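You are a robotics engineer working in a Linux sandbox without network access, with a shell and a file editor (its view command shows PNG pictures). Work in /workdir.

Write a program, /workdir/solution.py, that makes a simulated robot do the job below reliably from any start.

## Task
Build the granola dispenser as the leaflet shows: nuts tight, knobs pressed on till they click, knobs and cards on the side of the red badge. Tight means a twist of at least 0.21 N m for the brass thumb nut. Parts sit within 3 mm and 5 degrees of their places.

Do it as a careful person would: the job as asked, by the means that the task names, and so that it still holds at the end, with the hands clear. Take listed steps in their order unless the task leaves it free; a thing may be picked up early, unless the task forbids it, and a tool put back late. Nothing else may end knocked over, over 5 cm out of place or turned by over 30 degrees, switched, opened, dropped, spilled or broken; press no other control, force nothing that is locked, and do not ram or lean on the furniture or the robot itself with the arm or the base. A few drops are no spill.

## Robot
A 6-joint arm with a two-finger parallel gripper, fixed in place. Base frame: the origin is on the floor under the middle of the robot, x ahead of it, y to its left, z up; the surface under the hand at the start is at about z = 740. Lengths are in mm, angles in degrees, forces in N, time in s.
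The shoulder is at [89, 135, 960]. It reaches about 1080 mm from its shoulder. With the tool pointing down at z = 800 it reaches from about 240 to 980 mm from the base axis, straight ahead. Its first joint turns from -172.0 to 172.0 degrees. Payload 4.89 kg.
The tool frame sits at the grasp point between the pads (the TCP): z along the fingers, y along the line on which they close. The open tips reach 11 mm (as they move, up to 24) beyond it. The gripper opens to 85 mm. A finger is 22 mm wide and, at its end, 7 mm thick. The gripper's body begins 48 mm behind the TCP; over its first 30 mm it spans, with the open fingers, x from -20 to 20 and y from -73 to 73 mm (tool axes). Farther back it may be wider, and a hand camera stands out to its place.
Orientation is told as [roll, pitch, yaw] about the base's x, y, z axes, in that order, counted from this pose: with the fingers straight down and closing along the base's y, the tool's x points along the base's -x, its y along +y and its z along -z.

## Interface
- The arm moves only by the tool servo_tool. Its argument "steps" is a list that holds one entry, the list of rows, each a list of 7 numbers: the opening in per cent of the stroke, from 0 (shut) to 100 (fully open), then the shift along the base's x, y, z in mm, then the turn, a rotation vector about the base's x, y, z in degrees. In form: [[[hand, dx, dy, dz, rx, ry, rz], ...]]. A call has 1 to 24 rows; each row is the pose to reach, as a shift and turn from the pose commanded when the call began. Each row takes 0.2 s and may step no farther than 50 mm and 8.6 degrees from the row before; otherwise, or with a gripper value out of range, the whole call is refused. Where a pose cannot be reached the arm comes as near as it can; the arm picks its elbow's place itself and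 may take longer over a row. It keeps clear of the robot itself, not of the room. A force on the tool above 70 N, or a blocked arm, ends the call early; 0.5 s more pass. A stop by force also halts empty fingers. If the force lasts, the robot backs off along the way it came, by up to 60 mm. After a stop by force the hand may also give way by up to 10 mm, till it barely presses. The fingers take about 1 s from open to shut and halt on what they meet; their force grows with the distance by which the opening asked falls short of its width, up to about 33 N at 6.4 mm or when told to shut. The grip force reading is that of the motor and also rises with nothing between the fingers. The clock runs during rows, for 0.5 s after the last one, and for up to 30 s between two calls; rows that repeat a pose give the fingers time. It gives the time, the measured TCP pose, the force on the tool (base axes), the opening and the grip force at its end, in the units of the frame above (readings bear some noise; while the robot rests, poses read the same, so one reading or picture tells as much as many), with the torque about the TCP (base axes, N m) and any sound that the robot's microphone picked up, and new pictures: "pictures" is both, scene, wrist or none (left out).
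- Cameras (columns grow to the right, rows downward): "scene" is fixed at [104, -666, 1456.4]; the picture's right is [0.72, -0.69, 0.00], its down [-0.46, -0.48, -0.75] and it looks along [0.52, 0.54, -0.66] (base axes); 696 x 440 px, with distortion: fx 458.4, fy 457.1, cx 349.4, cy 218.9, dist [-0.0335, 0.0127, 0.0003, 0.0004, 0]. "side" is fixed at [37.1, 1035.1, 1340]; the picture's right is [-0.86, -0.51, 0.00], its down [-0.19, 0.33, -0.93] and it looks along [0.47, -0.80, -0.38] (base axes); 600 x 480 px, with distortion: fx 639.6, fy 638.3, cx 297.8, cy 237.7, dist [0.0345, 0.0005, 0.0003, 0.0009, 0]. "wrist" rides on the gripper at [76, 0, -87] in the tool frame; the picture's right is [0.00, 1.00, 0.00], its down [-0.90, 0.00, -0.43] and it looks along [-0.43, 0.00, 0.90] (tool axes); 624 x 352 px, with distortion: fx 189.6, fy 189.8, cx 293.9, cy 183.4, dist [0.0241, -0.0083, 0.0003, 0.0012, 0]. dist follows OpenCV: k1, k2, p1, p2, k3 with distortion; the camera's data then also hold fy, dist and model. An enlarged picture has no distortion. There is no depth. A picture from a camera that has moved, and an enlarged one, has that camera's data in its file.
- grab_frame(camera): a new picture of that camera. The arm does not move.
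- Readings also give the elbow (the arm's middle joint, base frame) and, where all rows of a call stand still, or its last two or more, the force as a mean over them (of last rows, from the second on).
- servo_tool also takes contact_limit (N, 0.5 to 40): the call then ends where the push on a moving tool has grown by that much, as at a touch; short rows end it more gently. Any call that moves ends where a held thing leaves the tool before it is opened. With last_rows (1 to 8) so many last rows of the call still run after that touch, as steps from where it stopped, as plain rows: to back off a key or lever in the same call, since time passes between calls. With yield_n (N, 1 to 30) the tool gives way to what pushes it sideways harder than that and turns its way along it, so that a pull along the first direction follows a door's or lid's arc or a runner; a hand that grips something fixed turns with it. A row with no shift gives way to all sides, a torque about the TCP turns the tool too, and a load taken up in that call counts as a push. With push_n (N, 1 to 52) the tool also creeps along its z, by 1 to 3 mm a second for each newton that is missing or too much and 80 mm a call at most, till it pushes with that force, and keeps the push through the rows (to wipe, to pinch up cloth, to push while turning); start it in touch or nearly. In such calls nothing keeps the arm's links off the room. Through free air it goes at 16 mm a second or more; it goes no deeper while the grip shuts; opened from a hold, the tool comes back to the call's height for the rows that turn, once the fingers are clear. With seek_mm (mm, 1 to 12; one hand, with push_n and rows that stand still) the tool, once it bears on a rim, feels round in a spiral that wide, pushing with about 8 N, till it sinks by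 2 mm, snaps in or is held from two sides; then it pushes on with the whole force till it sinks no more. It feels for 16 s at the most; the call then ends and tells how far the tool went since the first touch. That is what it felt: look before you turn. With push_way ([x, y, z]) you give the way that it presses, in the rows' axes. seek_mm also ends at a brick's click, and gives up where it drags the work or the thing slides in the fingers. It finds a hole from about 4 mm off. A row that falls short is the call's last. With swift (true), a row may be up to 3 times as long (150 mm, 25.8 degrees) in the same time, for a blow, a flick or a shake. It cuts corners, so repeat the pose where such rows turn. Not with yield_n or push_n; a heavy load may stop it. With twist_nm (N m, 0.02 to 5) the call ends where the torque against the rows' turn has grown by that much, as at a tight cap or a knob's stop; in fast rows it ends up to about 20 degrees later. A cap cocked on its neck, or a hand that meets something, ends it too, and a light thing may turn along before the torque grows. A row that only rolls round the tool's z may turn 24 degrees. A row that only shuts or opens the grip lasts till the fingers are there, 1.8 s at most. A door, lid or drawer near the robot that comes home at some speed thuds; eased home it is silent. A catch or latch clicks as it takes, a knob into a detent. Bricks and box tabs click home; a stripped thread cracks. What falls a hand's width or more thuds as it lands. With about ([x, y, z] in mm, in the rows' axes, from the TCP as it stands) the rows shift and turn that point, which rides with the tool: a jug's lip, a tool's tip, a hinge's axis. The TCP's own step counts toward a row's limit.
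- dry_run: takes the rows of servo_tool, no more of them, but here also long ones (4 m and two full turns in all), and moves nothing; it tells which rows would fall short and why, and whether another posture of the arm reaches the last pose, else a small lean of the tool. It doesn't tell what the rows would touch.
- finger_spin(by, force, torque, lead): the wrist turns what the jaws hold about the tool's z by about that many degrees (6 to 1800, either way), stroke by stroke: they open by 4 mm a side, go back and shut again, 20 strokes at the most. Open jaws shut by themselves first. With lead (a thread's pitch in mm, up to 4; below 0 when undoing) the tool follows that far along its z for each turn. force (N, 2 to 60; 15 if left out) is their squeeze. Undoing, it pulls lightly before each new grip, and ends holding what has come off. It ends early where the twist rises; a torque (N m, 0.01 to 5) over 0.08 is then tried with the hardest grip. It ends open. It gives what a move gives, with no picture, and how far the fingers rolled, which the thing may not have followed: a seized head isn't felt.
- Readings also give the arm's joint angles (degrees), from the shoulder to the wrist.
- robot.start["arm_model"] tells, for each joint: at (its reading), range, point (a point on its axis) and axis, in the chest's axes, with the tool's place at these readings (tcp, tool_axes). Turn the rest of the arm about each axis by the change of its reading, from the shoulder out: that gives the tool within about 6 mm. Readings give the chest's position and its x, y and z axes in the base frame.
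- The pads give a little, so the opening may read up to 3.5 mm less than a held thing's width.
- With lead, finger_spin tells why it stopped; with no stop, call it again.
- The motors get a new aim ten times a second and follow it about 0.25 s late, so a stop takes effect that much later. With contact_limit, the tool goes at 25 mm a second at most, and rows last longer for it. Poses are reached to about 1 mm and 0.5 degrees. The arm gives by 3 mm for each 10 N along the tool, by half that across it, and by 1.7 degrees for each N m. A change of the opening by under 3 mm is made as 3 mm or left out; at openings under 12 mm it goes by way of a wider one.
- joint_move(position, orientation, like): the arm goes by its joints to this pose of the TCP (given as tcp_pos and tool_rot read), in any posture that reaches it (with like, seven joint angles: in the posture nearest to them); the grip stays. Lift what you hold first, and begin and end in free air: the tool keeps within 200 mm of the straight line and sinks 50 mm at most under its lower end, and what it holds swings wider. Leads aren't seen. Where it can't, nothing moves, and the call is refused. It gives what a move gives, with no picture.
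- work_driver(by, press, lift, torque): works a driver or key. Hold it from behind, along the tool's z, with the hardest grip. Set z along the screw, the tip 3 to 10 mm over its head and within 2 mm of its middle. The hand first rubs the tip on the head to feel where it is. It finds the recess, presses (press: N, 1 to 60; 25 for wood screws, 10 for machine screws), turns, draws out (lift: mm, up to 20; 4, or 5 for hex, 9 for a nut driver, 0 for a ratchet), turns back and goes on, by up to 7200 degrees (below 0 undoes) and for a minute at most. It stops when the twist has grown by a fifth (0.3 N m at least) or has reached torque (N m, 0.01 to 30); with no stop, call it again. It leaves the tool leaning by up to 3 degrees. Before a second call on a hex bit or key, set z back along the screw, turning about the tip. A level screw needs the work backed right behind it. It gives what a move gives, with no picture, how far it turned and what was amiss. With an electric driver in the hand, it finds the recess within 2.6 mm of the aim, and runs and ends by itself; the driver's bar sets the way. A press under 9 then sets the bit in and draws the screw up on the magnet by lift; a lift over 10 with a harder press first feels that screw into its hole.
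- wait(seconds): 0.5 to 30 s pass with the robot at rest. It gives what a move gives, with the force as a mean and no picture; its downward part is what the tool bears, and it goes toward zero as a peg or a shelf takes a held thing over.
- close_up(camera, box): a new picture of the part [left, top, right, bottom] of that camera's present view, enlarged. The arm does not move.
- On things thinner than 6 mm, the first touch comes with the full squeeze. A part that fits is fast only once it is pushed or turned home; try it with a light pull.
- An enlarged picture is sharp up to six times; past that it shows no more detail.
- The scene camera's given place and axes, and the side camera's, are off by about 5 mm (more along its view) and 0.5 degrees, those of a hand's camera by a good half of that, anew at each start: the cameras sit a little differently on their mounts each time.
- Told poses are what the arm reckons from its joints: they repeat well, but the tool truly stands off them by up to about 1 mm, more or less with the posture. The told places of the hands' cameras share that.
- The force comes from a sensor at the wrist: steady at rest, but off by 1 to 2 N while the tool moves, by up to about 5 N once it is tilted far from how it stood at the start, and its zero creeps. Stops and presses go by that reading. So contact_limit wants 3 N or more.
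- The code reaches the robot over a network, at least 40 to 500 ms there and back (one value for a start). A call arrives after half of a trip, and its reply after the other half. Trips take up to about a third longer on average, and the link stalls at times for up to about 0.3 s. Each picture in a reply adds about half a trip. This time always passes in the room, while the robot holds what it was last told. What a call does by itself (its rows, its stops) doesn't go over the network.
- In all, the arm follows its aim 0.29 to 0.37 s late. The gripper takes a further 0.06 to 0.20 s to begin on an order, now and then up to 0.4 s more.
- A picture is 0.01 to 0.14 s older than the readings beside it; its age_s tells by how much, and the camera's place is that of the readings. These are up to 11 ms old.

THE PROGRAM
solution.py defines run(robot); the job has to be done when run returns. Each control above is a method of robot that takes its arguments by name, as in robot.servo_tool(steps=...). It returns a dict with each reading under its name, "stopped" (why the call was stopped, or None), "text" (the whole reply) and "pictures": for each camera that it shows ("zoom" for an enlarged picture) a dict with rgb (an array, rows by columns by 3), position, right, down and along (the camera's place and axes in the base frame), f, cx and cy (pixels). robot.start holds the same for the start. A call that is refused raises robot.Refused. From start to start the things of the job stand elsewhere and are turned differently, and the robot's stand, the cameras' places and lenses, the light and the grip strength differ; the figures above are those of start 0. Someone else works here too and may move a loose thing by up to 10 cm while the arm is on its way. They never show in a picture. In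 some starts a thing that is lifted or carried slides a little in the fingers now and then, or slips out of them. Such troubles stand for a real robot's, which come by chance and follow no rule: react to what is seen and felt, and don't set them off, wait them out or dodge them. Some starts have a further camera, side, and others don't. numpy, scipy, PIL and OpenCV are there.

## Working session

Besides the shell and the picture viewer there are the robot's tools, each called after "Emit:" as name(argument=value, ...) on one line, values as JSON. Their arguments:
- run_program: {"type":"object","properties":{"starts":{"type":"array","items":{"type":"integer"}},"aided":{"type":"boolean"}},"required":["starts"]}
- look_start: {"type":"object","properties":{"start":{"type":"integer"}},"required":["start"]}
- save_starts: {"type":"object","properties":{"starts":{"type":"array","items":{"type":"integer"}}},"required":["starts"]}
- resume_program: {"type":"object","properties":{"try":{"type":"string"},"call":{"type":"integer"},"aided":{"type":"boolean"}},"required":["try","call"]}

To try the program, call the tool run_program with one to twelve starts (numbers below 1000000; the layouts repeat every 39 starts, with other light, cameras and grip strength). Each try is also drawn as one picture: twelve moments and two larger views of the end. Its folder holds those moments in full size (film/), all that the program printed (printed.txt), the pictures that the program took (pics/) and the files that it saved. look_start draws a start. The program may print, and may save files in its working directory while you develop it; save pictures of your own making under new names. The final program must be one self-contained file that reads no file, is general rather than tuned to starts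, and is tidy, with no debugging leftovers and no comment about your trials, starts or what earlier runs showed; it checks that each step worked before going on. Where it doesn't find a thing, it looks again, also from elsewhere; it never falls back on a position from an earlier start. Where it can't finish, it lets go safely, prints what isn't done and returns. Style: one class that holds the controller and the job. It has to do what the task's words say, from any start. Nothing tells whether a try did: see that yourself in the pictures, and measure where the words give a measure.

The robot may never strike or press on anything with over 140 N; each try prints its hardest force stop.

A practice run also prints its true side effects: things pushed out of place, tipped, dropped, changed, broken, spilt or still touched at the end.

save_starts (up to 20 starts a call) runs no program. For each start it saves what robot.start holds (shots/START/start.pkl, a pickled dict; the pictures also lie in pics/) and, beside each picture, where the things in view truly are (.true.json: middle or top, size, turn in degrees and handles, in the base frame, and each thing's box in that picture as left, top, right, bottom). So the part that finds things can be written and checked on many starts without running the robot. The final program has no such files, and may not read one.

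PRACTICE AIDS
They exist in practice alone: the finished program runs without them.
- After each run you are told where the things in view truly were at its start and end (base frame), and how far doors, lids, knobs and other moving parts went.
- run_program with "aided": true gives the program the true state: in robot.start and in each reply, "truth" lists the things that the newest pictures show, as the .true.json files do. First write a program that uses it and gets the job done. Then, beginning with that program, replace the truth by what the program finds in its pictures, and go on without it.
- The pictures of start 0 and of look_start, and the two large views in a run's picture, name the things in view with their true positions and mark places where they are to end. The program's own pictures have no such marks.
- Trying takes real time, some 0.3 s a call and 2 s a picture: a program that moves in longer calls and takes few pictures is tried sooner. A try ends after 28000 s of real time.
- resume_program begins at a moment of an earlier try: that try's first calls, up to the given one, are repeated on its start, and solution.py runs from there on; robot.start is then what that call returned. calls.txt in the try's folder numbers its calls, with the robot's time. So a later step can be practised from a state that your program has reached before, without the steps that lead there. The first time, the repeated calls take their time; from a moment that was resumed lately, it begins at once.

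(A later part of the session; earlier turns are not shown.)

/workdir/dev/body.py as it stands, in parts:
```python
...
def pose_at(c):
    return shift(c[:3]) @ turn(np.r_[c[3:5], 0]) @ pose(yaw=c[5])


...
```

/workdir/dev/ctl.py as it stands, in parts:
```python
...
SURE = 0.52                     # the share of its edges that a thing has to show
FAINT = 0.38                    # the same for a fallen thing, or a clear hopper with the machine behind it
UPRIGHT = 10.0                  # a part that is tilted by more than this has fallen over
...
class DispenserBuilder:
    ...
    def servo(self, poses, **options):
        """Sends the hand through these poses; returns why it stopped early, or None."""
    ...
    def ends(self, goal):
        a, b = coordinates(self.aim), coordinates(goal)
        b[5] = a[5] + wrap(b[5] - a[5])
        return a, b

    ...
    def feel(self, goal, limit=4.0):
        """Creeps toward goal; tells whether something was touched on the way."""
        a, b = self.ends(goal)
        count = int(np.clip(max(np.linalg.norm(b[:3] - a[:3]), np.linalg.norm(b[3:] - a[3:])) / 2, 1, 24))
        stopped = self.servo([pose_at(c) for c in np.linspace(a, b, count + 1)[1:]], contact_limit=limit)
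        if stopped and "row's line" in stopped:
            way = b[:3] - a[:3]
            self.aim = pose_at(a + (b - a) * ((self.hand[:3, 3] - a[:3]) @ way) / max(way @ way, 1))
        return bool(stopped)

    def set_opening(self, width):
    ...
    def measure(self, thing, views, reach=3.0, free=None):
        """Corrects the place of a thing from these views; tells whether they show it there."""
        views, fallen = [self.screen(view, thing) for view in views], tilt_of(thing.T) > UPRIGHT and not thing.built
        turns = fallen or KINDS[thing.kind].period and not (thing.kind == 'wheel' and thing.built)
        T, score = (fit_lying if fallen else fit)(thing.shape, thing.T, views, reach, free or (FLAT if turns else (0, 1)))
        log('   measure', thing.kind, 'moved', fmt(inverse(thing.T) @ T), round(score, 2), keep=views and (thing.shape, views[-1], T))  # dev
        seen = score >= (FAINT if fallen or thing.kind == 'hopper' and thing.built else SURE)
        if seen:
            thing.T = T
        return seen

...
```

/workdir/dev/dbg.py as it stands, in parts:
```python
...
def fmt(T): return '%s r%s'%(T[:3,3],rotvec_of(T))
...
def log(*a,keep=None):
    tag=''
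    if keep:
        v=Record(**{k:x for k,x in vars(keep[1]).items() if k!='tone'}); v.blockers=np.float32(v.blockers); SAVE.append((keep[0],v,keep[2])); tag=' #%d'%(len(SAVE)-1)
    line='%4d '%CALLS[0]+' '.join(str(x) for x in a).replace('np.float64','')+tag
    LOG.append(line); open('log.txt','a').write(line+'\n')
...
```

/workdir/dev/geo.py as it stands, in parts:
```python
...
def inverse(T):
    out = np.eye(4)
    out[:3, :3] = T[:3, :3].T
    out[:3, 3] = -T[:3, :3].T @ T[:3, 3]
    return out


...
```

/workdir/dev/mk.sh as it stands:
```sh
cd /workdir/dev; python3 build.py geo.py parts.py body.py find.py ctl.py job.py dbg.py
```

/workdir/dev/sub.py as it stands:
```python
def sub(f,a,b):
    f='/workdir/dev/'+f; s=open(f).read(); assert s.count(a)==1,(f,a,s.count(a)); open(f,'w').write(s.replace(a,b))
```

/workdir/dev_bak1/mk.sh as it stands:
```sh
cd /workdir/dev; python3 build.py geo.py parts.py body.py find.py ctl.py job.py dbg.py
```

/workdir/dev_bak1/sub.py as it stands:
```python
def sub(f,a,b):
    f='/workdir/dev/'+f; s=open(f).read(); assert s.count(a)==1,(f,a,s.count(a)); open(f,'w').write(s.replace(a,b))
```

```bash
cd /workdir/dev && cat parts.py; cat an.py lg2.sh; ls /workdir/runs | tail -20; sed -n '/^842 /p;/^841 /p;/^843 /p' /workdir/runs/035_*/trace.txt
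```

```text
from geo import *


# ---------------------------------------------------------------- the kit
# A part's frame has its origin in the middle of its foot, z up and -y toward the badge's side.

PLATE_TOP, POST_TOP, STUD_TOP, STUD_X, BAY_X = 10.0, 98.0, 118.0, 115.0, 52.2
AXLE_HEIGHT, SPINDLE_END, KNOB_DEPTH = 19.2, 54.2, 11.2
PITCH, NUT_TRAVEL = 1.25, 7.6
SLOTS = pose(0, -22, 5), pose(0, 22, 5)


def stud_shape():
    return join(block((-9.7, 9.7), (-14.2, 14.2), (PLATE_TOP, 97.6), (1,), 2),
                lathe([(3.8, POST_TOP), (3.8, 109), (3.8, 117), (2.9, STUD_TOP), (0, STUD_TOP)], (2, 3), (1,), 10))


def stand_shape():
    post = placed(join(stud_shape(), lines(*[[(x, y, 14), (x, y, 95)] for x in (-9.7, 9.7) for y in (-14.4, 14.4)])), pose(STUD_X))
    rails = [block((-81, 81), (y * 31.4, y * 34.6), (PLATE_TOP, 12), (1,), 2) for y in (-1, 1)]
    badge = block((-50, 50), (-57.6, -40.6), (PLATE_TOP, 10.2), (1,))
    return join(block((-129, 129), (-59.4, 59.4), (0, 9.6), (1,), 4), both(post), badge, *rails)


def bridge_shape():
    window = placed(square([(24, 0), (24, 10)], (0, 1), trim=1), pose(BAY_X))
    hole = placed(lathe([(4.8, 0), (4.8, 10)], (1,), sides=10), pose(STUD_X))
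    top = [[(a, b, 9.9), (c, b, 9.9), (c, d, 9.9), (a, d, 9.9)]
           for a, b, c, d in ((0, -24, 28, 24), (76.4, -24, 128, 24), (0, 24, 128, 36), (0, -36, 128, -24))]
    return join(square([(36, 0), (36, 10)], (1,), 92, 1), both(join(window, hole, shape(faces=top))))


def housing_shape():
    out, inn, top, slot = 28.7, 25.0, 61.0, 4.45
    walls, edges = [block((inn, out), (-out, out), (7.1, top))], [[(r, 1 - r, top), (r, r - 1, top)] for r in (out, inn)]
    for y in (-1, 1):
        walls += [block((9, out), (y * inn, y * out), (7.1, top)), block((slot, out), (y * inn, y * out), (7.1, 53.6))]
        edges.append([(out, y * out, 11), (out, y * out, top - 1)])
        for r in (out, inn):
            edges += [[(9.5, y * r, top), (r - 1, y * r, top)], [(slot, y * r, 29.6), (slot, y * r, 52.6)],
                      [(9, y * r, top), (slot, y * r, 53.6)], [(0, y * r, 28.6), (4, y * r, 28.6)]]
    foot = square([(21, 0), (24.1, 0), (24.1, 7.1), (out, 7.1), (out, 28.6), (inn, 28.6), (inn, 10.5), (21, 10.5), (21, 0)],
                  (0, 1, 3, 7))
    return join(both(join(*walls, lines(*edges))), foot)


def wheel_shape(whole=True):
    """The wheel, or only its collar and spindle, which look the same however it is turned on its axle."""
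    blade = join(block((3, 20.9), (-1.1, 1.1), (-22.2, 22.2)),
                 lines(*[[(20.9, y, -21), (20.9, y, 21)] for y in (-1.1, 1.1)],
                       *[[(8, y, z), (20, y, z)] for y in (-1.1, 1.1) for z in (-22.2, 22.2)]))
    rest = [lathe([(0, -33), (4, -33), (4, -22.2), (4, 22.2), (4, 31)], (1,), (1, 3), 12)]
    rest += [placed(blade, pose(yaw=60 * i)) for i in range(6)]
    spindle = lathe([(4, 31), (8, 31), (8, 43), (4, 43), (4, SPINDLE_END - 0.8), (3.2, SPINDLE_END), (0, SPINDLE_END)],
                    (1, 2, 5), (1, 3), 12)
    return placed(join(spindle, *rest * whole), pose(z=AXLE_HEIGHT) @ turn(X * 90))


def pocket_shape():
    cheek = join(block((28.2, 30.7), (-53.6, -46), (73, 98), (1,), 0.3),
                 lines([(30.7, -53.6, 74), (30.7, -53.6, 97)], [(28.2, -53.6, 77), (28.2, -53.6, 97)],
                       [(0, -53.6, 73), (30, -53.6, 73)], [(0, -53.6, 76), (27, -53.6, 76)]))
    return join(both(cheek), block((-30.7, 30.7), (-53.6, -46), (73, 76)))


def hopper_shape(clear=True):
    """The hopper; if clear, its walls hide nothing."""
    glass = square([(16.7, 0), (19.7, 0), (19.7, 13.4), (46, 38.3), (46, 104.1), (42.9, 104.1), (42.9, 38.3)], range(7), trim=5, ribs=(1, 2, 3))
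    return join(shape(glass.edges) if clear else glass, pocket_shape())


def card_shape():
    return join(block((-26.2, 26.2), (-1.4, 1.4), (0, 52), (0, 1)),
                both(lines(*[[(26.2, y, 2), (26.2, y, 50)] for y in (-1.4, 1.4)])))


def holder_shape(slots=SLOTS):
    return join(block((-33.8, 33.8), (-35.6, 35.6), (0, 22), (0, 1)), *[placed(card_shape(), slot) for slot in slots])


def grip(width, low, opening, yaws, x=0.0, y=0.0, cost=0.0):
    """A way to hold a part: its width there, the height of the finger tips and the hand's turns over (x, y)."""
    return [Record(width=width, low=low, opening=opening, T=pose(x, y, 0, yaw), cost=cost) for yaw in yaws]


def wall_grips(width, low, opening, out, sides):
    """Ways to pinch the walls on these sides, which stand so far out from the middle."""
    return [way for side in sides for way in grip(width, low, opening, (side, side + 180), *apply(pose(yaw=side), Y * out)[:2])]


def pinch(width, middle, opening, yaws, aside=7, cost=0.0):
    """Ways to hold a part round this point however it lies, with the point up to aside mm off the middle of the pads."""
    return [Record(width=width, opening=opening, T=pose(*middle, yaw), aside=aside, cost=cost) for yaw in yaws]


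def wall_pinches(width, height, opening, out, sides, along=(0,), cost=0.0):
    return [way for side in sides for x in along
            for way in pinch(width, apply(pose(yaw=side), (x, out, height)), opening, (side, side + 180), cost=cost + abs(x) / 10)]


def kind(form, boxes, period=360, grips=(), depth=0.0, pinches=()):
    """boxes (half x, half y, foot, top, middle x, middle y) enclose the part; it looks the same after a turn by
    period (0: after any); depth is how far it slides into its seat. Grips are for building it in, pinches for
    setting it upright or aside."""
    return Record(shape=form, boxes=[tuple(b) + (0, 0)[len(b) - 4:] for b in boxes], period=period, grips=grips,
                  depth=depth, pinches=pinches)


FOUR, TWO, ROUND = (0, 90, 180, 270), (0, 180), range(0, 360, 15)
KINDS = {
    'stand': kind(stand_shape(), [(130, 60, 0, 13)] + [(10, 15, 0, STUD_TOP, x, 0) for x in (-STUD_X, STUD_X)]),
    'stud': kind(stud_shape(), [(4, 4, POST_TOP, STUD_TOP)], 0),
    'leaflet': kind(None, [(217, 148.5, -3, 11, 0, 148.5)]),
    'easel': kind(None, [(215, 110, 0, 15, 0, 112), (215, 60, 0, 110, 0, 155), (215, 32, 0, 195, 0, 155)]),
    'catcher': kind(square([(28.9, 2.8), (28.9, 16.9), (25.9, 16.9), (25.9, 4.5), (0, 4.5)], range(3), 73.5, 5),
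                    [(102.5, 29, 0, 17)], 180,
                    [g for x in (-15, 0, 15) for g in grip(58, 6.5, 74, TWO, x, cost=abs(x) / 5)], 107,
                    [p for x in (0, -30, 30) for p in pinch(58, (x, 0, 10), 74, TWO)]),
    'bridge': kind(bridge_shape(), [(128, 36, 0, 10)], 180, grip(72, 1.8, 85, TWO), 20,
                   [p for x in (0, -30, 30) for p in pinch(72, (x, 0, 5), 85, TWO)]),
    'nut': kind(lathe([(4.2, 0), (6, 0), (6, 5.7), (13.85, 5.7), (13.85, 17.3), (4.2, 17.3), (4.2, 0)], range(6), (1, 3), 16),
                [(13, 13, 0, 17.5)], 0, grip(28, 6, 42, ROUND), 2.4, pinch(28, Z * 11.5, 40, ROUND)),
    'chute': kind(square([(16.8, 0), (23.7, 11.5), (23.7, 22.4), (29, 22.4), (29, 36.3), (25.9, 36.3), (24.9, 35.1),
                          (24.9, 26.4), (19.9, 26.4), (19.9, 11.5), (15.2, 0)], (0, 1, 3, 4, 5, 6, 7, 8, 10), ribs=(0, 1, 3)),
                  [(29, 29, 0, 36.3)], 90, grip(58, 24.5, 72, FOUR), 22.4, pinch(58, Z * 29.4, 72, FOUR)),
    'housing': kind(housing_shape(), [(28.7, 28.7, 0, 61)], 180, grip(57.4, 42, 72, TWO) + grip(57.4, 38, 72, (90, 270)), 7.1,
                    pinch(57.4, Z * 42, 72, FOUR) + pinch(57.4, Z * 24, 72, FOUR)),
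    'wheel': kind(wheel_shape(), [(21, 22.5, 0, 38.4), (8, 44, 11, 27.5, 0, -11)], 360,
                  grip(16, 10, 30, (90, 270), y=-45.5), 50, pinch(16, (0, -39, AXLE_HEIGHT), 30, (90, 270)) + pinch(44.4, Z * 38, 54, TWO, cost=6)),
    'knob': kind(lathe([(4.2, 12), (4.2, 0), (17, 0), (17, 18.2), (15, 20.3), (0, 20.3)], (1, 2, 3, 4), (2,), 16),
                 [(16, 16, 0, 20.3)], 0, grip(34.5, 2, 48, ROUND), KNOB_DEPTH, pinch(34.5, Z * 9.5, 46, ROUND)),
    'seal': kind(square([(24.2, 0), (24.2, 6.3), (29, 6.3), (29, 15.2), (21.8, 15.2), (20.6, 13.9), (20.6, 0), (24.2, 0)], (0, 2, 3, 5, 6)),
                 [(29, 29, 0, 15.2)], 90, grip(58, 7.5, 72, FOUR), 6.3,
                 pinch(58, Z * 10.7, 70, FOUR) + wall_pinches(8, 9, 20, 25, FOUR, cost=10)),
    'hopper': kind(hopper_shape(), [(46, 46, 25, 104), (24, 24, 0, 25), (31, 4, 73, 98, 0, -50)], 360,
                   wall_grips(3, 80, 26, 44.5, (0, 90, 270)), 13.4,
                   wall_pinches(3, 92, 24, 44.5, (0, 90, 270), (0, -22, 22)) + pinch(39.4, Z * 6, 54, FOUR, 10)),
    'card': kind(card_shape(), [(26.5, 1.5, 0, 52)], 360, grip(3, 34, 20, TWO), 29,
                 pinch(3, Z * 42, 20, TWO) + pinch(52.4, Z * 42, 58, (90, 270), 11)),
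    'holder': kind(holder_shape(), [(34, 36, 0, 22)]),
    'lid': kind(join(square([(0, 0), (42.6, 0), (42.6, 7.1), (45.4, 7.1), (45.4, 10.3), (0, 10.3)], (1, 3, 4), trim=5),
                     lathe([(11.9, 10.3), (11.9, 27.3), (10, 29.5), (0, 29.5)], (0, 1, 2), (0,), 16)),
                [(45.5, 45.5, 0, 10.4), (11, 11, 10, 29.5)], 90, grip(23.8, 12.5, 40, ROUND), 7.1,
                pinch(23.8, Z * 22, 40, ROUND)),
}


def thing_of(name, T, **more):
    """A thing in the room. If it is doubtful it has to be looked for, first in its likely poses; a card in the holder has a slot."""
    known = dict(shape=KINDS[name].shape, boxes=KINDS[name].boxes) if name in KINDS else dict(shape=None)
    state = dict(colour=SKINS.get(name), built=False, doubtful=False, parked=False, likely=(), slot=None, side=0)
    return Record(kind=name, T=T, **known | state | more)


def spots(x, y, z):
    return [(a * x, b * y, z) for a in (-1, 1) for b in (-1, 1)]


# Colours are bounds on brightness, red over green and green over blue, as logarithms against the table's.
DARK, PALE = ((-9, -0.2, -0.2), (-0.45, 0.2, 0.2)), ((-0.4, -0.13, -0.13), (9, 0.13, 0.13))
RED, ORANGE = ((-9, 0.3, -0.2), (0.1, 9, 0.25)), ((-9, 0.2, 0.2), (0.2, 9, 9))
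BRASS, WOOD = ((-9, -0.1, 0.2), (9, 0.45, 9)), ((-0.9, 0.08, 0.1), (0.1, 0.45, 0.5))
GREEN, TEAL = ((-9, -9, 0.2), (0.2, -0.15, 9)), ((-9, -9, -0.25), (0.2, -0.15, 0.2))
GREY = (-1.4, -0.2, -0.2), (9, 0.2, 0.2)

# How many of each kind there are, and the colours that it shows at which of its points.
KIT = {
    'stand': (1, [(RED, [(x, -49, 10.2) for x in (-42, -34, 34, 42)])]),
    'catcher': (1, [(DARK, spots(50, 10, 4.5))]),
    'bridge': (1, [(WOOD, spots(90, 20, 10))]),
    'nut': (2, [(BRASS, spots(6.4, 6.4, 17.3))]),
    'chute': (2, [(DARK, spots(22.4, 10, 26.4) + spots(10, 22.4, 26.4))]),
    'housing': (2, [(PALE, spots(26.8, 15, 61) + spots(17, 26.8, 61))]),
    'wheel': (2, [(ORANGE, spots(9, 12, 22))]),
    'knob': (2, [(DARK, spots(7, 7, 20.3))]),
    'seal': (2, [(GREEN, spots(25.4, 12, 15.2) + spots(12, 25.4, 15.2))]),
    'hopper': (2, [(PALE, spots(30, 30, 30))]),
    'holder': (1, [(colour, apply(slot, spots(20, 0.7, 52) + spots(22, 0, 48))) for colour, slot in zip((ORANGE, TEAL), SLOTS)]),
    'lid': (2, [(DARK, spots(28, 28, 10.3))]),
}
SKINS = {name: looks[0][0] for name, (_, looks) in KIT.items()} | dict(stand=GREY, housing=GREY, holder=GREY)

# The leaflet's steps: the part, its side as seen from the badge (-1 left, 1 right), what it goes on, and where on that.
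STEPS = [('catcher', 0, 'stand', pose(z=11)), ('bridge', 0, 'stand', pose(z=POST_TOP))] + [
    (name, side, on, pose(side * x) @ place) for name, on, x, place in (
        ('nut', 'stud', 0, pose(z=STUD_TOP - 2.4)),
        ('chute', 'bridge', BAY_X, pose(z=-12.4)),
        ('housing', 'chute', 0, pose(z=28.9)),
        ('wheel', 'housing', 0, pose(z=32.6 - AXLE_HEIGHT)),
        ('knob', 'wheel', 0, pose(0, KNOB_DEPTH - SPINDLE_END, AXLE_HEIGHT) @ turn(X * 90)),
        ('seal', 'housing', 0, pose(z=54.7)),
        ('hopper', 'seal', 0, pose(z=1.8)),
        ('card', 'hopper', 0, pose(0, -48.3, 76)),
        ('lid', 'hopper', 0, pose(z=97))) for side in (-1, 1)]
import sys,re,glob
def nums(s): return [float(x) for x in re.findall(r'-?\d+\.\d*(?:e-?\d+)?',s)]
for d in sorted(glob.glob('/workdir/runs/%s*'%sys.argv[1])):
    out=[]; step=''; L=open(d+'/log.txt').read().split('\n'); shorts=0; c=0
    def flush():
        global shorts
        if shorts>(2 if 'knob' not in step else 4): out.append('%s probes%d'%(step,shorts))
        shorts=0
    for l in L:
        m=re.match(r' *(\d+) +(.*)',l)
        if not m:
            if re.match(r'\S*(Error|Trouble|Refused)',l): out.append('!! '+l[:120])
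            continue
        c,t=m.groups(); tag=(re.findall(r'#\d+',t) or [''])[0]; n=nums(t); t=re.sub(r' +',' ',t)
        if t.startswith('checkpoint'): flush(); step=''.join(t.split()[1:3])
        elif t.startswith('short'): shorts+=1
        elif t.startswith('found'):
            if not t.endswith('[]'): out.append('missing '+t[t.rindex('['):])
        elif t.startswith('TAKE'):
            g=re.search(r'lean (\d+) -> (\d+) to tilt (\d+) \[ ?(\S+) +(\S+?) ?\] cost (\S+)',t)
            if t.split()[1] not in step or float(g[6])>22 or 'PARK' in t or abs(n[3])+abs(n[4])>8: out.append('@%s take %s %s>%s t%s c%.0f'%(c,t.split()[1],g[1],g[2],g[3],float(g[6])))
        elif t.startswith('in hand'):
            if n[6]<0.45 and 'card' not in step: out.append('%s@%s hand %.2f%s'%(step,c,n[6],tag))
        elif t.startswith('measure'):
            if n[6]<(0.38 if 'hopper' in t else 0.5): out.append('%s@%s %s %.2f%s'%(step,c,t.split()[1],n[6],tag))
        elif t.startswith('TROUBLE') and not (out and 'DROP' in out[-1]): out.append('\n   %s@%s %s'%(step,c,t[12:70]))
        elif t.startswith('DROPPED'): out.append('\n   DROP %s(%s)'%(t.split()[1],','.join('%.0f'%x for x in n)))
        elif t.startswith('neighbour'): out.append(t)
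        elif t.startswith('sighting'):
            g=re.search(r'sighting (\w+) (\d+) range\((\d+).*\[(.*)\] tilt (\d+) share (\S+) colour (\S+) merit (\S+)',t)
            if not out or not out[-1].startswith('s%s@%s'%(g[2],c)): out.append('s%s@%s %s(%s)t%s %s/%s/%s'%(g[2],c,g[1],','.join('%.0f'%x for x in nums(g[4])),g[5],g[6],g[7],g[8]))
        elif t.startswith('confirm'): out[-1]+=tag
        elif t.startswith('stop') and 'touch' not in t[:11] and 'left the tool' not in t: out.append('%s@%s %s'%(step,c,t[:90]))
        elif t.startswith('calibration') and min(n[12:])<0.6: out.append('cal %.2f'%min(n[12:]))
    flush(); print(d.split('/')[-1],'calls',c,open(d+'/printed.txt').read().strip().split('\n')[-1][:40],'|','; '.join(out)[:int(sys.argv[2]) if len(sys.argv)>2 else 1200])
sed 's/  */ /g; s/\[ /[/g; s/ \]/]/g' /workdir/runs/$1*/log.txt | awk -v a=${2:-0} -v b=${3:-9999} '$1>=a && $1<=b' | grep -v 'measure\|in hand\|stop touch\|grasp off\|File\|^ [a-z^]\|spin\|short\|grip\|confirm\|look for\|back\|studs\|checkpoint\|heard' | awk '/sighting/{if($1==c&&$4==r)next; c=$1;r=$4} {print}' | sed 's/ r\[[^]]*\]//; s/range([^)]*) //; s/\.[0-9][0-9]*\([] ]\)/\1/; s/ t [0-9.]*$//' | cut -c1-120
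029_start6
029_start7
029_start8
030_start1
030_start11
030_start13
030_start6
030_start7
030_start8
031_start8
032_start8
033_start0
033_start2
033_start3
033_start4
033_start8
033_start9
034_start13
035_start13
036_start13
841 servo_tool {} 2x[84.71  0.14  0.27  0.    0.    0.    0.04] -> [484.7, -281.8, 795.8] [0.6, 60.1, -179.8] F[1.7, -2.9, 0.3] M[0.16, 0.1, 0.31] w72.0  []
842 servo_tool {'contact_limit': 5} 24x[ 84.71  47.09  -0.38 -27.14   0.01   0.03  -0.01] -> [492.2, -282.3, 791.7] [0.6, 60.1, -179.8] F[1.6, -3.2, 0.4] M[0.18, 0.11, 0.36] w72.0  []
843 servo_tool {} 1x[0. 0. 0. 0. 0. 0. 0.] -> [492.2, -282.3, 791.7] [0.6, 60.1, -179.8] F[1.3, -3.0, 0.4] M[0.18, 0.1, 0.34] w0.0  []
```

```bash
cd /workdir/runs && python3 - <<'E'
import glob,re,collections,numpy as np
S=collections.defaultdict(list)
for d in glob.glob('02[5-9]_*')+glob.glob('030_*')+glob.glob('033_*'):
    try: L=open(d+'/log.txt').read().split('\n')
    except: continue
    state=None
    for l in L:
        if ' TAKE ' in l: state=l.split()[2]
        if ' grasp off' in l or 'TROUBLE' in l: state=None
        m=re.search(r'measure (\w+) moved.* (\S+) #',l)
        if m and state: S[m[1]].append(float(m[2]))
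for k,v in S.items(): print(k,len(v),np.sort(v)[:12])
E
```

```text
catcher 54 [0.74 0.78 0.83 0.85 0.86 0.87 0.87 0.88 0.88 0.88 0.88 0.89]
bridge 70 [0.21 0.27 0.76 0.77 0.77 0.78 0.78 0.79 0.79 0.79 0.8  0.8 ]
nut 144 [0.1  0.11 0.22 0.68 0.69 0.7  0.72 0.72 0.72 0.72 0.72 0.72]
chute 108 [0.09 0.54 0.57 0.57 0.58 0.61 0.65 0.67 0.7  0.71 0.71 0.71]
housing 102 [0.61 0.61 0.62 0.64 0.7  0.71 0.71 0.71 0.72 0.72 0.72 0.73]
wheel 81 [0.55 0.58 0.61 0.63 0.64 0.64 0.64 0.65 0.66 0.66 0.66 0.66]
knob 95 [0.04 0.53 0.58 0.59 0.61 0.61 0.63 0.63 0.64 0.65 0.66 0.67]
seal 75 [0.63 0.85 0.85 0.85 0.86 0.86 0.86 0.87 0.87 0.88 0.88 0.88]
hopper 104 [0.49 0.5  0.5  0.51 0.51 0.51 0.52 0.52 0.52 0.52 0.52 0.52]
holder 32 [0.79 0.8  0.8  0.8  0.81 0.82 0.82 0.82 0.82 0.82 0.83 0.83]
card 22 [0.69 0.72 0.76 0.79 0.8  0.82 0.82 0.82 0.83 0.83 0.83 0.84]
lid 66 [0.53 0.66 0.72 0.76 0.77 0.78 0.79 0.79 0.8  0.8  0.8  0.81]
```

```bash
cd /workdir/dev && python3 - <<'E'
from sub import sub
sub('ctl.py',"""FAINT if fallen or thing.kind == 'hopper' and thing.built else SURE""","""FAINT if fallen or thing.kind == 'hopper' else SURE""")
sub('ctl.py',"""# the same for a fallen thing, or a clear hopper with the machine behind it""","""# the same for a fallen thing or a clear hopper""")
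sub('ctl.py','''        """Creeps toward goal; tells whether something was touched on the way."""
        a, b = self.ends(goal)
        count = int(np.clip(max(np.linalg.norm(b[:3] - a[:3]), np.linalg.norm(b[3:] - a[3:])) / 2, 1, 24))
        stopped = self.servo([pose_at(c) for c in np.linspace(a, b, count + 1)[1:]], contact_limit=limit)
        if stopped and "row's line" in stopped:
            way = b[:3] - a[:3]
            self.aim = pose_at(a + (b - a) * ((self.hand[:3, 3] - a[:3]) @ way) / max(way @ way, 1))
        return bool(stopped)
''','''        """Creeps toward goal; tells whether something stopped the hand on the way."""
        for _ in range(3):
            a, b = self.ends(goal)
            count = int(np.clip(max(np.linalg.norm(b[:3] - a[:3]), np.linalg.norm(b[3:] - a[3:])) / 2, 1, 24))
            stopped = self.servo([pose_at(c) for c in np.linspace(a, b, count + 1)[1:]], contact_limit=limit)
            if stopped and "row's line" in stopped:
                way = b[:3] - a[:3]
                self.aim = pose_at(a + (b - a) * ((self.hand[:3, 3] - a[:3]) @ way) / max(way @ way, 1))
            if stopped or np.linalg.norm((self.hand - goal)[:3, 3]) < 5 + 0.3 * limit:
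                return bool(stopped)
            log('   fell short', fmt(inverse(goal) @ self.hand), self.reply['text'][-400:])  # dev
            self.aim = self.hand.copy()
        return True
''')
E
sh mk.sh; ls RESUME EXP.py DROP 2>&1 | head -3
```

```text
ls: cannot access 'RESUME': No such file or directory
ls: cannot access 'EXP.py': No such file or directory
ls: cannot access 'DROP': No such file or directory
```

Emit:
run_program(starts=[1,8,10,12,14,15,16,17])

```text
start 1: the program ran to its end; ended at 1303 s after 551 calls; force stops 0; side effects: none; picture: runs/037_start1/film.png
truly, at the start (base frame, mm): crumb catcher middle [567.0, -67.0, 748.0], turned 91.0 degrees; wooden bridge middle [657.0, -114.0, 745.0], turned -93.0 degrees; dispenser chute middle [711.0, 108.0, 758.0], turned -88.0 degrees; wheel housing middle [742.0, 303.0, 770.0], turned -180.0 degrees; hopper seal middle [632.0, 302.0, 747.0], turned -82.0 degrees; clear hopper middle [826.0, 140.0, 792.0], turned -88.0 degrees; hopper lid middle [856.0, 269.0, 754.0], turned -20.0 degrees; paddle wheel middle [575.0, 89.0, 759.0], turned -89.0 degrees; orange granola card middle [591.0, -481.0, 771.0], turned -89.0 degrees; dispenser chute middle [997.0, -371.0, 758.0], turned 151.0 degrees; wheel housing middle [662.0, -389.0, 770.0], turned -98.0 degrees; hopper seal middle [721.0, -557.0, 747.0], turned -58.0 degrees; clear hopper middle [954.0, -173.0, 792.0], turned -159.0 degrees; hopper lid middle [864.0, -565.0, 754.0], turned -20.0 degrees; paddle wheel middle [646.0, -305.0, 759.0], turned -96.0 degrees; teal muesli card middle [635.0, -480.0, 771.0], turned -89.0 degrees
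truly, at the end (base frame, mm): crumb catcher middle [795.0, -100.0, 759.0], turned 90.0 degrees; wooden bridge middle [795.0, -100.0, 843.0], turned -90.0 degrees; dispenser chute middle [795.0, -47.0, 844.0], turned -179.0 degrees; wheel housing middle [794.0, -48.0, 885.0], turned 91.0 degrees; hopper seal middle [795.0, -48.0, 917.0], turned -89.0 degrees; clear hopper middle [791.0, -48.0, 964.0], turned -89.0 degrees; hopper lid middle [794.0, -48.0, 1023.0], turned 1.0 degrees; paddle wheel middle [785.0, -48.0, 888.0], turned -88.0 degrees; orange granola card middle [747.0, -49.0, 1014.0], turned -89.0 degrees; dispenser chute middle [796.0, -151.0, 844.0], turned 90.0 degrees; wheel housing middle [796.0, -151.0, 885.0], turned -91.0 degrees; hopper seal middle [796.0, -152.0, 917.0], turned 0.0 degrees; clear hopper middle [791.0, -152.0, 964.0], turned -90.0 degrees; hopper lid middle [796.0, -151.0, 1023.0], turned 0.0 degrees; paddle wheel middle [786.0, -151.0, 888.0], turned -91.0 degrees; teal muesli card middle [748.0, -151.0, 1014.0], turned -90.0 degrees
The dispenser is built.

start 8: the program ran to its end; ended at 1968 s after 668 calls; force stops 0; side effects: none; picture: runs/037_start8/film.png
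truly, at the start (base frame, mm): crumb catcher middle [556.0, -145.0, 748.0], turned -87.0 degrees; wooden bridge middle [668.0, -102.0, 745.0], turned -83.0 degrees; dispenser chute middle [729.0, 84.0, 758.0], turned -98.0 degrees; wheel housing middle [672.0, 198.0, 770.0], turned 2.0 degrees; hopper seal middle [689.0, 306.0, 747.0], turned 83.0 degrees; clear hopper middle [840.0, 147.0, 792.0], turned -71.0 degrees; hopper lid middle [812.0, 276.0, 754.0], turned -98.0 degrees; paddle wheel middle [607.0, 119.0, 759.0], turned -82.0 degrees; orange granola card middle [633.0, -502.0, 771.0], turned -52.0 degrees; dispenser chute middle [942.0, -164.0, 758.0], turned 91.0 degrees; wheel housing middle [753.0, -354.0, 770.0], turned -90.0 degrees; hopper seal middle [613.0, -609.0, 747.0], turned -103.0 degrees; clear hopper middle [902.0, -341.0, 792.0], turned -28.0 degrees; hopper lid middle [913.0, -510.0, 754.0], turned -53.0 degrees; paddle wheel middle [625.0, -310.0, 759.0], turned -94.0 degrees; teal muesli card middle [668.0, -475.0, 771.0], turned -52.0 degrees
truly, at the end (base frame, mm): crumb catcher middle [796.0, -100.0, 759.0], turned -90.0 degrees; wooden bridge middle [795.0, -100.0, 843.0], turned -90.0 degrees; dispenser chute middle [795.0, -49.0, 844.0], turned 89.0 degrees; wheel housing middle [794.0, -50.0, 885.0], turned -91.0 degrees; hopper seal middle [794.0, -50.0, 917.0], turned 89.0 degrees; clear hopper middle [790.0, -50.0, 964.0], turned -91.0 degrees; hopper lid middle [794.0, -50.0, 1023.0], turned -91.0 degrees; paddle wheel middle [785.0, -50.0, 888.0], turned -91.0 degrees; orange granola card middle [746.0, -48.0, 1014.0], turned -91.0 degrees; dispenser chute middle [794.0, -151.0, 844.0], turned 0.0 degrees; wheel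 housing middle [794.0, -151.0, 885.0], turned -90.0 degrees; hopper seal middle [794.0, -151.0, 917.0], turned 1.0 degrees; clear hopper middle [790.0, -151.0, 964.0], turned -89.0 degrees; hopper lid middle [795.0, -151.0, 1023.0], turned 1.0 degrees; paddle wheel middle [785.0, -151.0, 888.0], turned -89.0 degrees; teal muesli card middle [746.0, -152.0, 1014.0], turned -88.0 degrees
While fitting the chute: the chute slipped out of the fingers.
While fitting the lid: the lid slipped out of the fingers.
The dispenser is built.

start 10: the program ran to its end; ended at 1367 s after 570 calls; force stops 0; side effects: none; picture: runs/037_start10/film.png
truly, at the start (base frame, mm): crumb catcher middle [557.0, -86.0, 748.0], turned -89.0 degrees; wooden bridge middle [666.0, -112.0, 745.0], turned -84.0 degrees; dispenser chute middle [647.0, 234.0, 758.0], turned -25.0 degrees; wheel housing middle [754.0, 221.0, 770.0], turned 87.0 degrees; hopper seal middle [681.0, 346.0, 747.0], turned -167.0 degrees; clear hopper middle [842.0, 107.0, 792.0], turned -19.0 degrees; hopper lid middle [862.0, 313.0, 754.0], turned -180.0 degrees; paddle wheel middle [608.0, 69.0, 759.0], turned -104.0 degrees; orange granola card middle [548.0, -454.0, 771.0], turned -75.0 degrees; dispenser chute middle [566.0, -356.0, 758.0], turned 11.0 degrees; wheel housing middle [713.0, -369.0, 770.0], turned -111.0 degrees; hopper seal middle [787.0, -477.0, 747.0], turned 81.0 degrees; clear hopper middle [828.0, -356.0, 792.0], turned -82.0 degrees; hopper lid middle [942.0, -514.0, 754.0], turned 83.0 degrees; paddle wheel middle [600.0, -284.0, 759.0], turned -90.0 degrees; teal muesli card middle [590.0, -442.0, 771.0], turned -75.0 degrees
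truly, at the end (base frame, mm): crumb catcher middle [794.0, -101.0, 759.0], turned -91.0 degrees; wooden bridge middle [794.0, -101.0, 843.0], turned -91.0 degrees; dispenser chute middle [794.0, -48.0, 844.0], turned -90.0 degrees; wheel housing middle [794.0, -48.0, 885.0], turned 90.0 degrees; hopper seal middle [795.0, -48.0, 917.0], turned 180.0 degrees; clear hopper middle [791.0, -48.0, 964.0], turned -90.0 degrees; hopper lid middle [795.0, -48.0, 1023.0], turned 180.0 degrees; paddle wheel middle [785.0, -47.0, 888.0], turned -90.0 degrees; orange granola card middle [747.0, -48.0, 1014.0], turned -90.0 degrees; dispenser chute middle [794.0, -153.0, 844.0], turned 1.0 degrees; wheel housing middle [794.0, -153.0, 885.0], turned -89.0 degrees; hopper seal middle [793.0, -153.0, 917.0], turned 0.0 degrees; clear hopper middle [789.0, -154.0, 964.0], turned -89.0 degrees; hopper lid middle [794.0, -155.0, 1023.0], turned 91.0 degrees; paddle wheel middle [784.0, -153.0, 888.0], turned -89.0 degrees; teal muesli card middle [746.0, -155.0, 1014.0], turned -89.0 degrees
While fitting the hopper: the hopper could not be picked up.
The dispenser is built.

start 12: the program ran to its end; ended at 1708 s after 728 calls; force stops 0; side effects: none; picture: runs/037_start12/film.png
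truly, at the start (base frame, mm): crumb catcher middle [564.0, 40.0, 748.0], turned -85.0 degrees; wooden bridge middle [668.0, 62.0, 745.0], turned -95.0 degrees; dispenser chute middle [691.0, 247.0, 758.0], turned -171.0 degrees; wheel housing middle [598.0, 342.0, 770.0], turned 70.0 degrees; hopper seal middle [725.0, 390.0, 747.0], turned -73.0 degrees; clear hopper middle [857.0, 277.0, 792.0], turned 154.0 degrees; hopper lid middle [858.0, 424.0, 754.0], turned 60.0 degrees; paddle wheel middle [594.0, 249.0, 759.0], turned -77.0 degrees; orange granola card middle [572.0, -373.0, 771.0], turned -87.0 degrees; dispenser chute middle [640.0, -268.0, 758.0], turned -64.0 degrees; wheel housing middle [755.0, -157.0, 770.0], turned -72.0 degrees; hopper seal middle [733.0, -362.0, 747.0], turned 115.0 degrees; clear hopper middle [904.0, -173.0, 792.0], turned -120.0 degrees; hopper lid middle [860.0, -374.0, 754.0], turned -72.0 degrees; paddle wheel middle [592.0, -126.0, 759.0], turned -64.0 degrees; teal muesli card middle [616.0, -371.0, 771.0], turned -87.0 degrees
truly, at the end (base frame, mm): crumb catcher middle [796.0, 51.0, 759.0], turned -90.0 degrees; wooden bridge middle [795.0, 50.0, 843.0], turned -90.0 degrees; dispenser chute middle [795.0, 102.0, 844.0], turned 90.0 degrees; wheel housing middle [795.0, 102.0, 885.0], turned 90.0 degrees; hopper seal middle [795.0, 101.0, 917.0], turned 180.0 degrees; clear hopper middle [791.0, 101.0, 964.0], turned -90.0 degrees; hopper lid middle [795.0, 101.0, 1023.0], turned 0.0 degrees; paddle wheel middle [784.0, 101.0, 888.0], turned -90.0 degrees; orange granola card middle [745.0, 102.0, 1014.0], turned -90.0 degrees; dispenser chute middle [796.0, -2.0, 844.0], turned -90.0 degrees; wheel housing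 middle [795.0, -2.0, 885.0], turned -90.0 degrees; hopper seal middle [795.0, -1.0, 917.0], turned 90.0 degrees; clear hopper middle [791.0, -2.0, 964.0], turned -90.0 degrees; hopper lid middle [795.0, -2.0, 1023.0], turned -90.0 degrees; paddle wheel middle [785.0, -1.0, 888.0], turned -90.0 degrees; teal muesli card middle [747.0, -2.0, 1014.0], turned -90.0 degrees
While fitting the nut: the nut could not be picked up.
While fitting the chute: the chute slipped out of the fingers.
While fitting the seal: the seal slipped out of the fingers.
While fitting the hopper: the hopper slipped out of the fingers.
The dispenser is built.

start 14: the program ran to its end; ended at 1572 s after 562 calls; force stops 0; side effects: none; picture: runs/037_start14/film.png
truly, at the start (base frame, mm): crumb catcher middle [568.0, 21.0, 748.0], turned -90.0 degrees; wooden bridge middle [671.0, 42.0, 745.0], turned -84.0 degrees; dispenser chute middle [711.0, 250.0, 758.0], turned 84.0 degrees; wheel housing middle [665.0, 342.0, 770.0], turned -114.0 degrees; hopper seal middle [618.0, 455.0, 747.0], turned 52.0 degrees; clear hopper middle [827.0, 256.0, 792.0], turned -101.0 degrees; hopper lid middle [774.0, 404.0, 754.0], turned -4.0 degrees; paddle wheel middle [605.0, 258.0, 759.0], turned -94.0 degrees; orange granola card middle [581.0, -355.0, 771.0], turned -99.0 degrees; dispenser chute middle [738.0, -212.0, 758.0], turned -105.0 degrees; wheel housing middle [959.0, -68.0, 770.0], turned -168.0 degrees; hopper seal middle [710.0, -359.0, 747.0], turned -122.0 degrees; clear hopper middle [860.0, -214.0, 792.0], turned 22.0 degrees; hopper lid middle [833.0, -400.0, 754.0], turned -42.0 degrees; paddle wheel middle [594.0, -168.0, 759.0], turned -92.0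 degrees; teal muesli card middle [625.0, -361.0, 771.0], turned -99.0 degrees
truly, at the end (base frame, mm): crumb catcher middle [796.0, 49.0, 759.0], turned -90.0 degrees; wooden bridge middle [796.0, 50.0, 843.0], turned -90.0 degrees; dispenser chute middle [797.0, 102.0, 844.0], turned 0.0 degrees; wheel housing middle [797.0, 102.0, 885.0], turned -89.0 degrees; hopper seal middle [797.0, 102.0, 917.0], turned 1.0 degrees; clear hopper middle [792.0, 101.0, 964.0], turned -89.0 degrees; hopper lid middle [796.0, 101.0, 1023.0], turned 1.0 degrees; paddle wheel middle [786.0, 102.0, 888.0], turned -89.0 degrees; orange granola card middle [749.0, 101.0, 1014.0], turned -89.0 degrees; dispenser chute middle [796.0, -1.0, 844.0], turned -180.0 degrees; wheel housing middle [795.0, 0.0, 885.0], turned 90.0 degrees; hopper seal middle [795.0, -1.0, 917.0], turned -90.0 degrees; clear hopper middle [790.0, -1.0, 964.0], turned -90.0 degrees; hopper lid middle [794.0, -1.0, 1023.0], turned 0.0 degrees; paddle wheel middle [785.0, 0.0, 888.0], turned -89.0 degrees; teal muesli card middle [745.0, -1.0, 1014.0], turned -90.0 degrees
The dispenser is built.

start 15: the program ran to its end; ended at 1608 s after 571 calls; force stops 0; side effects: none; picture: runs/037_start15/film.png
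truly, at the start (base frame, mm): crumb catcher middle [667.0, -94.0, 748.0], turned -86.0 degrees; wooden bridge middle [759.0, -47.0, 745.0], turned -89.0 degrees; dispenser chute middle [806.0, 140.0, 758.0], turned -89.0 degrees; wheel housing middle [796.0, 248.0, 770.0], turned -63.0 degrees; hopper seal middle [732.0, 345.0, 747.0], turned -64.0 degrees; clear hopper middle [915.0, 167.0, 792.0], turned -74.0 degrees; hopper lid middle [899.0, 296.0, 754.0], turned -88.0 degrees; paddle wheel middle [678.0, 182.0, 759.0], turned -59.0 degrees; orange granola card middle [665.0, -409.0, 771.0], turned -73.0 degrees; dispenser chute middle [810.0, -294.0, 758.0], turned 31.0 degrees; wheel housing middle [904.0, -300.0, 770.0], turned -66.0 degrees; hopper seal middle [795.0, -411.0, 747.0], turned -93.0 degrees; clear hopper middle [1034.0, -233.0, 792.0], turned 77.0 degrees; hopper lid middle [968.0, -464.0, 754.0], turned 153.0 degrees; paddle wheel middle [678.0, -249.0, 759.0], turned -93.0 degrees; teal muesli card middle [707.0, -396.0, 771.0], turned -73.0 degrees
truly, at the end (base frame, mm): crumb catcher middle [894.0, -50.0, 759.0], turned -90.0 degrees; wooden bridge middle [894.0, -50.0, 843.0], turned -90.0 degrees; dispenser chute middle [895.0, 2.0, 844.0], turned 180.0 degrees; wheel housing middle [896.0, 1.0, 885.0], turned -90.0 degrees; hopper seal middle [895.0, 1.0, 917.0], turned -90.0 degrees; clear hopper middle [892.0, 1.0, 964.0], turned -90.0 degrees; hopper lid middle [896.0, 0.0, 1023.0], turned -90.0 degrees; paddle wheel middle [883.0, 1.0, 888.0], turned -89.0 degrees; orange granola card middle [847.0, 1.0, 1014.0], turned -90.0 degrees; dispenser chute middle [895.0, -101.0, 844.0], turned -90.0 degrees; wheel housing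 middle [895.0, -101.0, 885.0], turned -89.0 degrees; hopper seal middle [895.0, -100.0, 917.0], turned 1.0 degrees; clear hopper middle [891.0, -101.0, 964.0], turned -89.0 degrees; hopper lid middle [895.0, -101.0, 1023.0], turned -179.0 degrees; paddle wheel middle [883.0, -101.0, 888.0], turned -89.0 degrees; teal muesli card middle [847.0, -101.0, 1014.0], turned -89.0 degrees
The dispenser is built.

start 16: the program ran to its end; ended at 1468 s after 567 calls; force stops 0; side effects: none; picture: runs/037_start16/film.png
truly, at the start (base frame, mm): crumb catcher middle [661.0, -71.0, 748.0], turned -86.0 degrees; wooden bridge middle [778.0, -31.0, 745.0], turned -91.0 degrees; dispenser chute middle [807.0, 157.0, 758.0], turned 168.0 degrees; wheel housing middle [696.0, 226.0, 770.0], turned -37.0 degrees; hopper seal middle [791.0, 350.0, 747.0], turned -97.0 degrees; clear hopper middle [956.0, 158.0, 792.0], turned -82.0 degrees; hopper lid middle [929.0, 309.0, 754.0], turned -7.0 degrees; paddle wheel middle [679.0, 123.0, 759.0], turned -91.0 degrees; orange granola card middle [662.0, -458.0, 771.0], turned -91.0 degrees; dispenser chute middle [772.0, -237.0, 758.0], turned -80.0 degrees; wheel housing middle [810.0, -424.0, 770.0], turned 169.0 degrees; hopper seal middle [876.0, -581.0, 747.0], turned -173.0 degrees; clear hopper middle [903.0, -297.0, 792.0], turned -178.0 degrees; hopper lid middle [1031.0, -415.0, 754.0], turned 144.0 degrees; paddle wheel middle [677.0, -268.0, 759.0], turned -90.0 degrees; teal muesli card middle [706.0, -459.0, 771.0], turned -91.0 degrees
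truly, at the end (base frame, mm): crumb catcher middle [895.0, -49.0, 759.0], turned -91.0 degrees; wooden bridge middle [895.0, -50.0, 843.0], turned -90.0 degrees; dispenser chute middle [895.0, 2.0, 844.0], turned 90.0 degrees; wheel housing middle [895.0, 2.0, 885.0], turned -90.0 degrees; hopper seal middle [895.0, 2.0, 917.0], turned -90.0 degrees; clear hopper middle [891.0, 2.0, 964.0], turned -90.0 degrees; hopper lid middle [895.0, 1.0, 1023.0], turned 0.0 degrees; paddle wheel middle [882.0, 2.0, 888.0], turned -90.0 degrees; orange granola card middle [847.0, 2.0, 1014.0], turned -90.0 degrees; dispenser chute middle [895.0, -102.0, 844.0], turned 180.0 degrees; wheel housing middle [896.0, -102.0, 885.0], turned 89.0 degrees; hopper seal middle [895.0, -102.0, 917.0], turned -91.0 degrees; clear hopper middle [892.0, -102.0, 964.0], turned -91.0 degrees; hopper lid middle [897.0, -102.0, 1023.0], turned 179.0 degrees; paddle wheel middle [882.0, -101.0, 888.0], turned -91.0 degrees; teal muesli card middle [847.0, -100.0, 1014.0], turned -91.0 degrees
The dispenser is built.

start 17: the program ran to its end; ended at 2773 s after 1512 calls; force stops 0; side effects: none; picture: runs/037_start17/film.png
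truly, at the start (base frame, mm): crumb catcher middle [839.0, -73.0, 748.0], turned 95.0 degrees; wooden bridge middle [730.0, -109.0, 745.0], turned 89.0 degrees; dispenser chute middle [570.0, -427.0, 758.0], turned -78.0 degrees; wheel housing middle [723.0, -366.0, 770.0], turned -94.0 degrees; hopper seal middle [478.0, -535.0, 747.0], turned -94.0 degrees; clear hopper middle [547.0, -311.0, 792.0], turned 70.0 degrees; hopper lid middle [701.0, -464.0, 754.0], turned -172.0 degrees; paddle wheel middle [832.0, -292.0, 759.0], turned 76.0 degrees; orange granola card middle [838.0, 302.0, 771.0], turned 76.0 degrees; dispenser chute middle [711.0, 89.0, 758.0], turned 84.0 degrees; wheel housing middle [651.0, 212.0, 770.0], turned -41.0 degrees; hopper seal middle [712.0, 388.0, 747.0], turned -74.0 degrees; clear hopper middle [527.0, 114.0, 792.0], turned 96.0 degrees; hopper lid middle [458.0, 258.0, 754.0], turned -78.0 degrees; paddle wheel middle [811.0, 104.0, 759.0], turned 91.0 degrees; teal muesli card middle [795.0, 313.0, 771.0], turned 76.0 degrees
truly, at the end (base frame, mm): crumb catcher middle [605.0, -100.0, 759.0], turned 89.0 degrees; wooden bridge middle [605.0, -100.0, 843.0], turned 90.0 degrees; dispenser chute middle [604.0, -153.0, 844.0], turned -90.0 degrees; wheel housing middle [604.0, -154.0, 885.0], turned -90.0 degrees; hopper seal middle [604.0, -154.0, 917.0], turned -90.0 degrees; clear hopper middle [609.0, -154.0, 964.0], turned 90.0 degrees; hopper lid middle [601.0, -149.0, 1030.0], turned 180.0 degrees; paddle wheel middle [615.0, -154.0, 888.0], turned 89.0 degrees; orange granola card middle [655.0, -155.0, 1014.0], turned 90.0 degrees; dispenser chute middle [605.0, -48.0, 844.0], turned 0.0 degrees; wheel housing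 middle [604.0, -49.0, 885.0], turned -90.0 degrees; hopper seal middle [604.0, -49.0, 917.0], turned -90.0 degrees; clear hopper middle [607.0, -49.0, 964.0], turned 90.0 degrees; hopper lid middle [458.0, 258.0, 754.0], turned -78.0 degrees; paddle wheel middle [616.0, -49.0, 888.0], turned 90.0 degrees; teal muesli card middle [652.0, -50.0, 1014.0], turned 90.0 degrees
While fitting the lid: the lid does not go in.
While fitting the lid: the lid does not go in.
While fitting the lid: the lid does not go in.
While fitting the lid: the lid does not go in.
While fitting the lid: the lid does not go in.
While fitting the lid: the lid does not go in.
While fitting the lid: the lid does not go in.
While fitting the lid: the lid does not go in.
While fitting the lid: the lid does not go in.
Stopped: the lid could not be fitted.
Not done: left lid, right lid.
```

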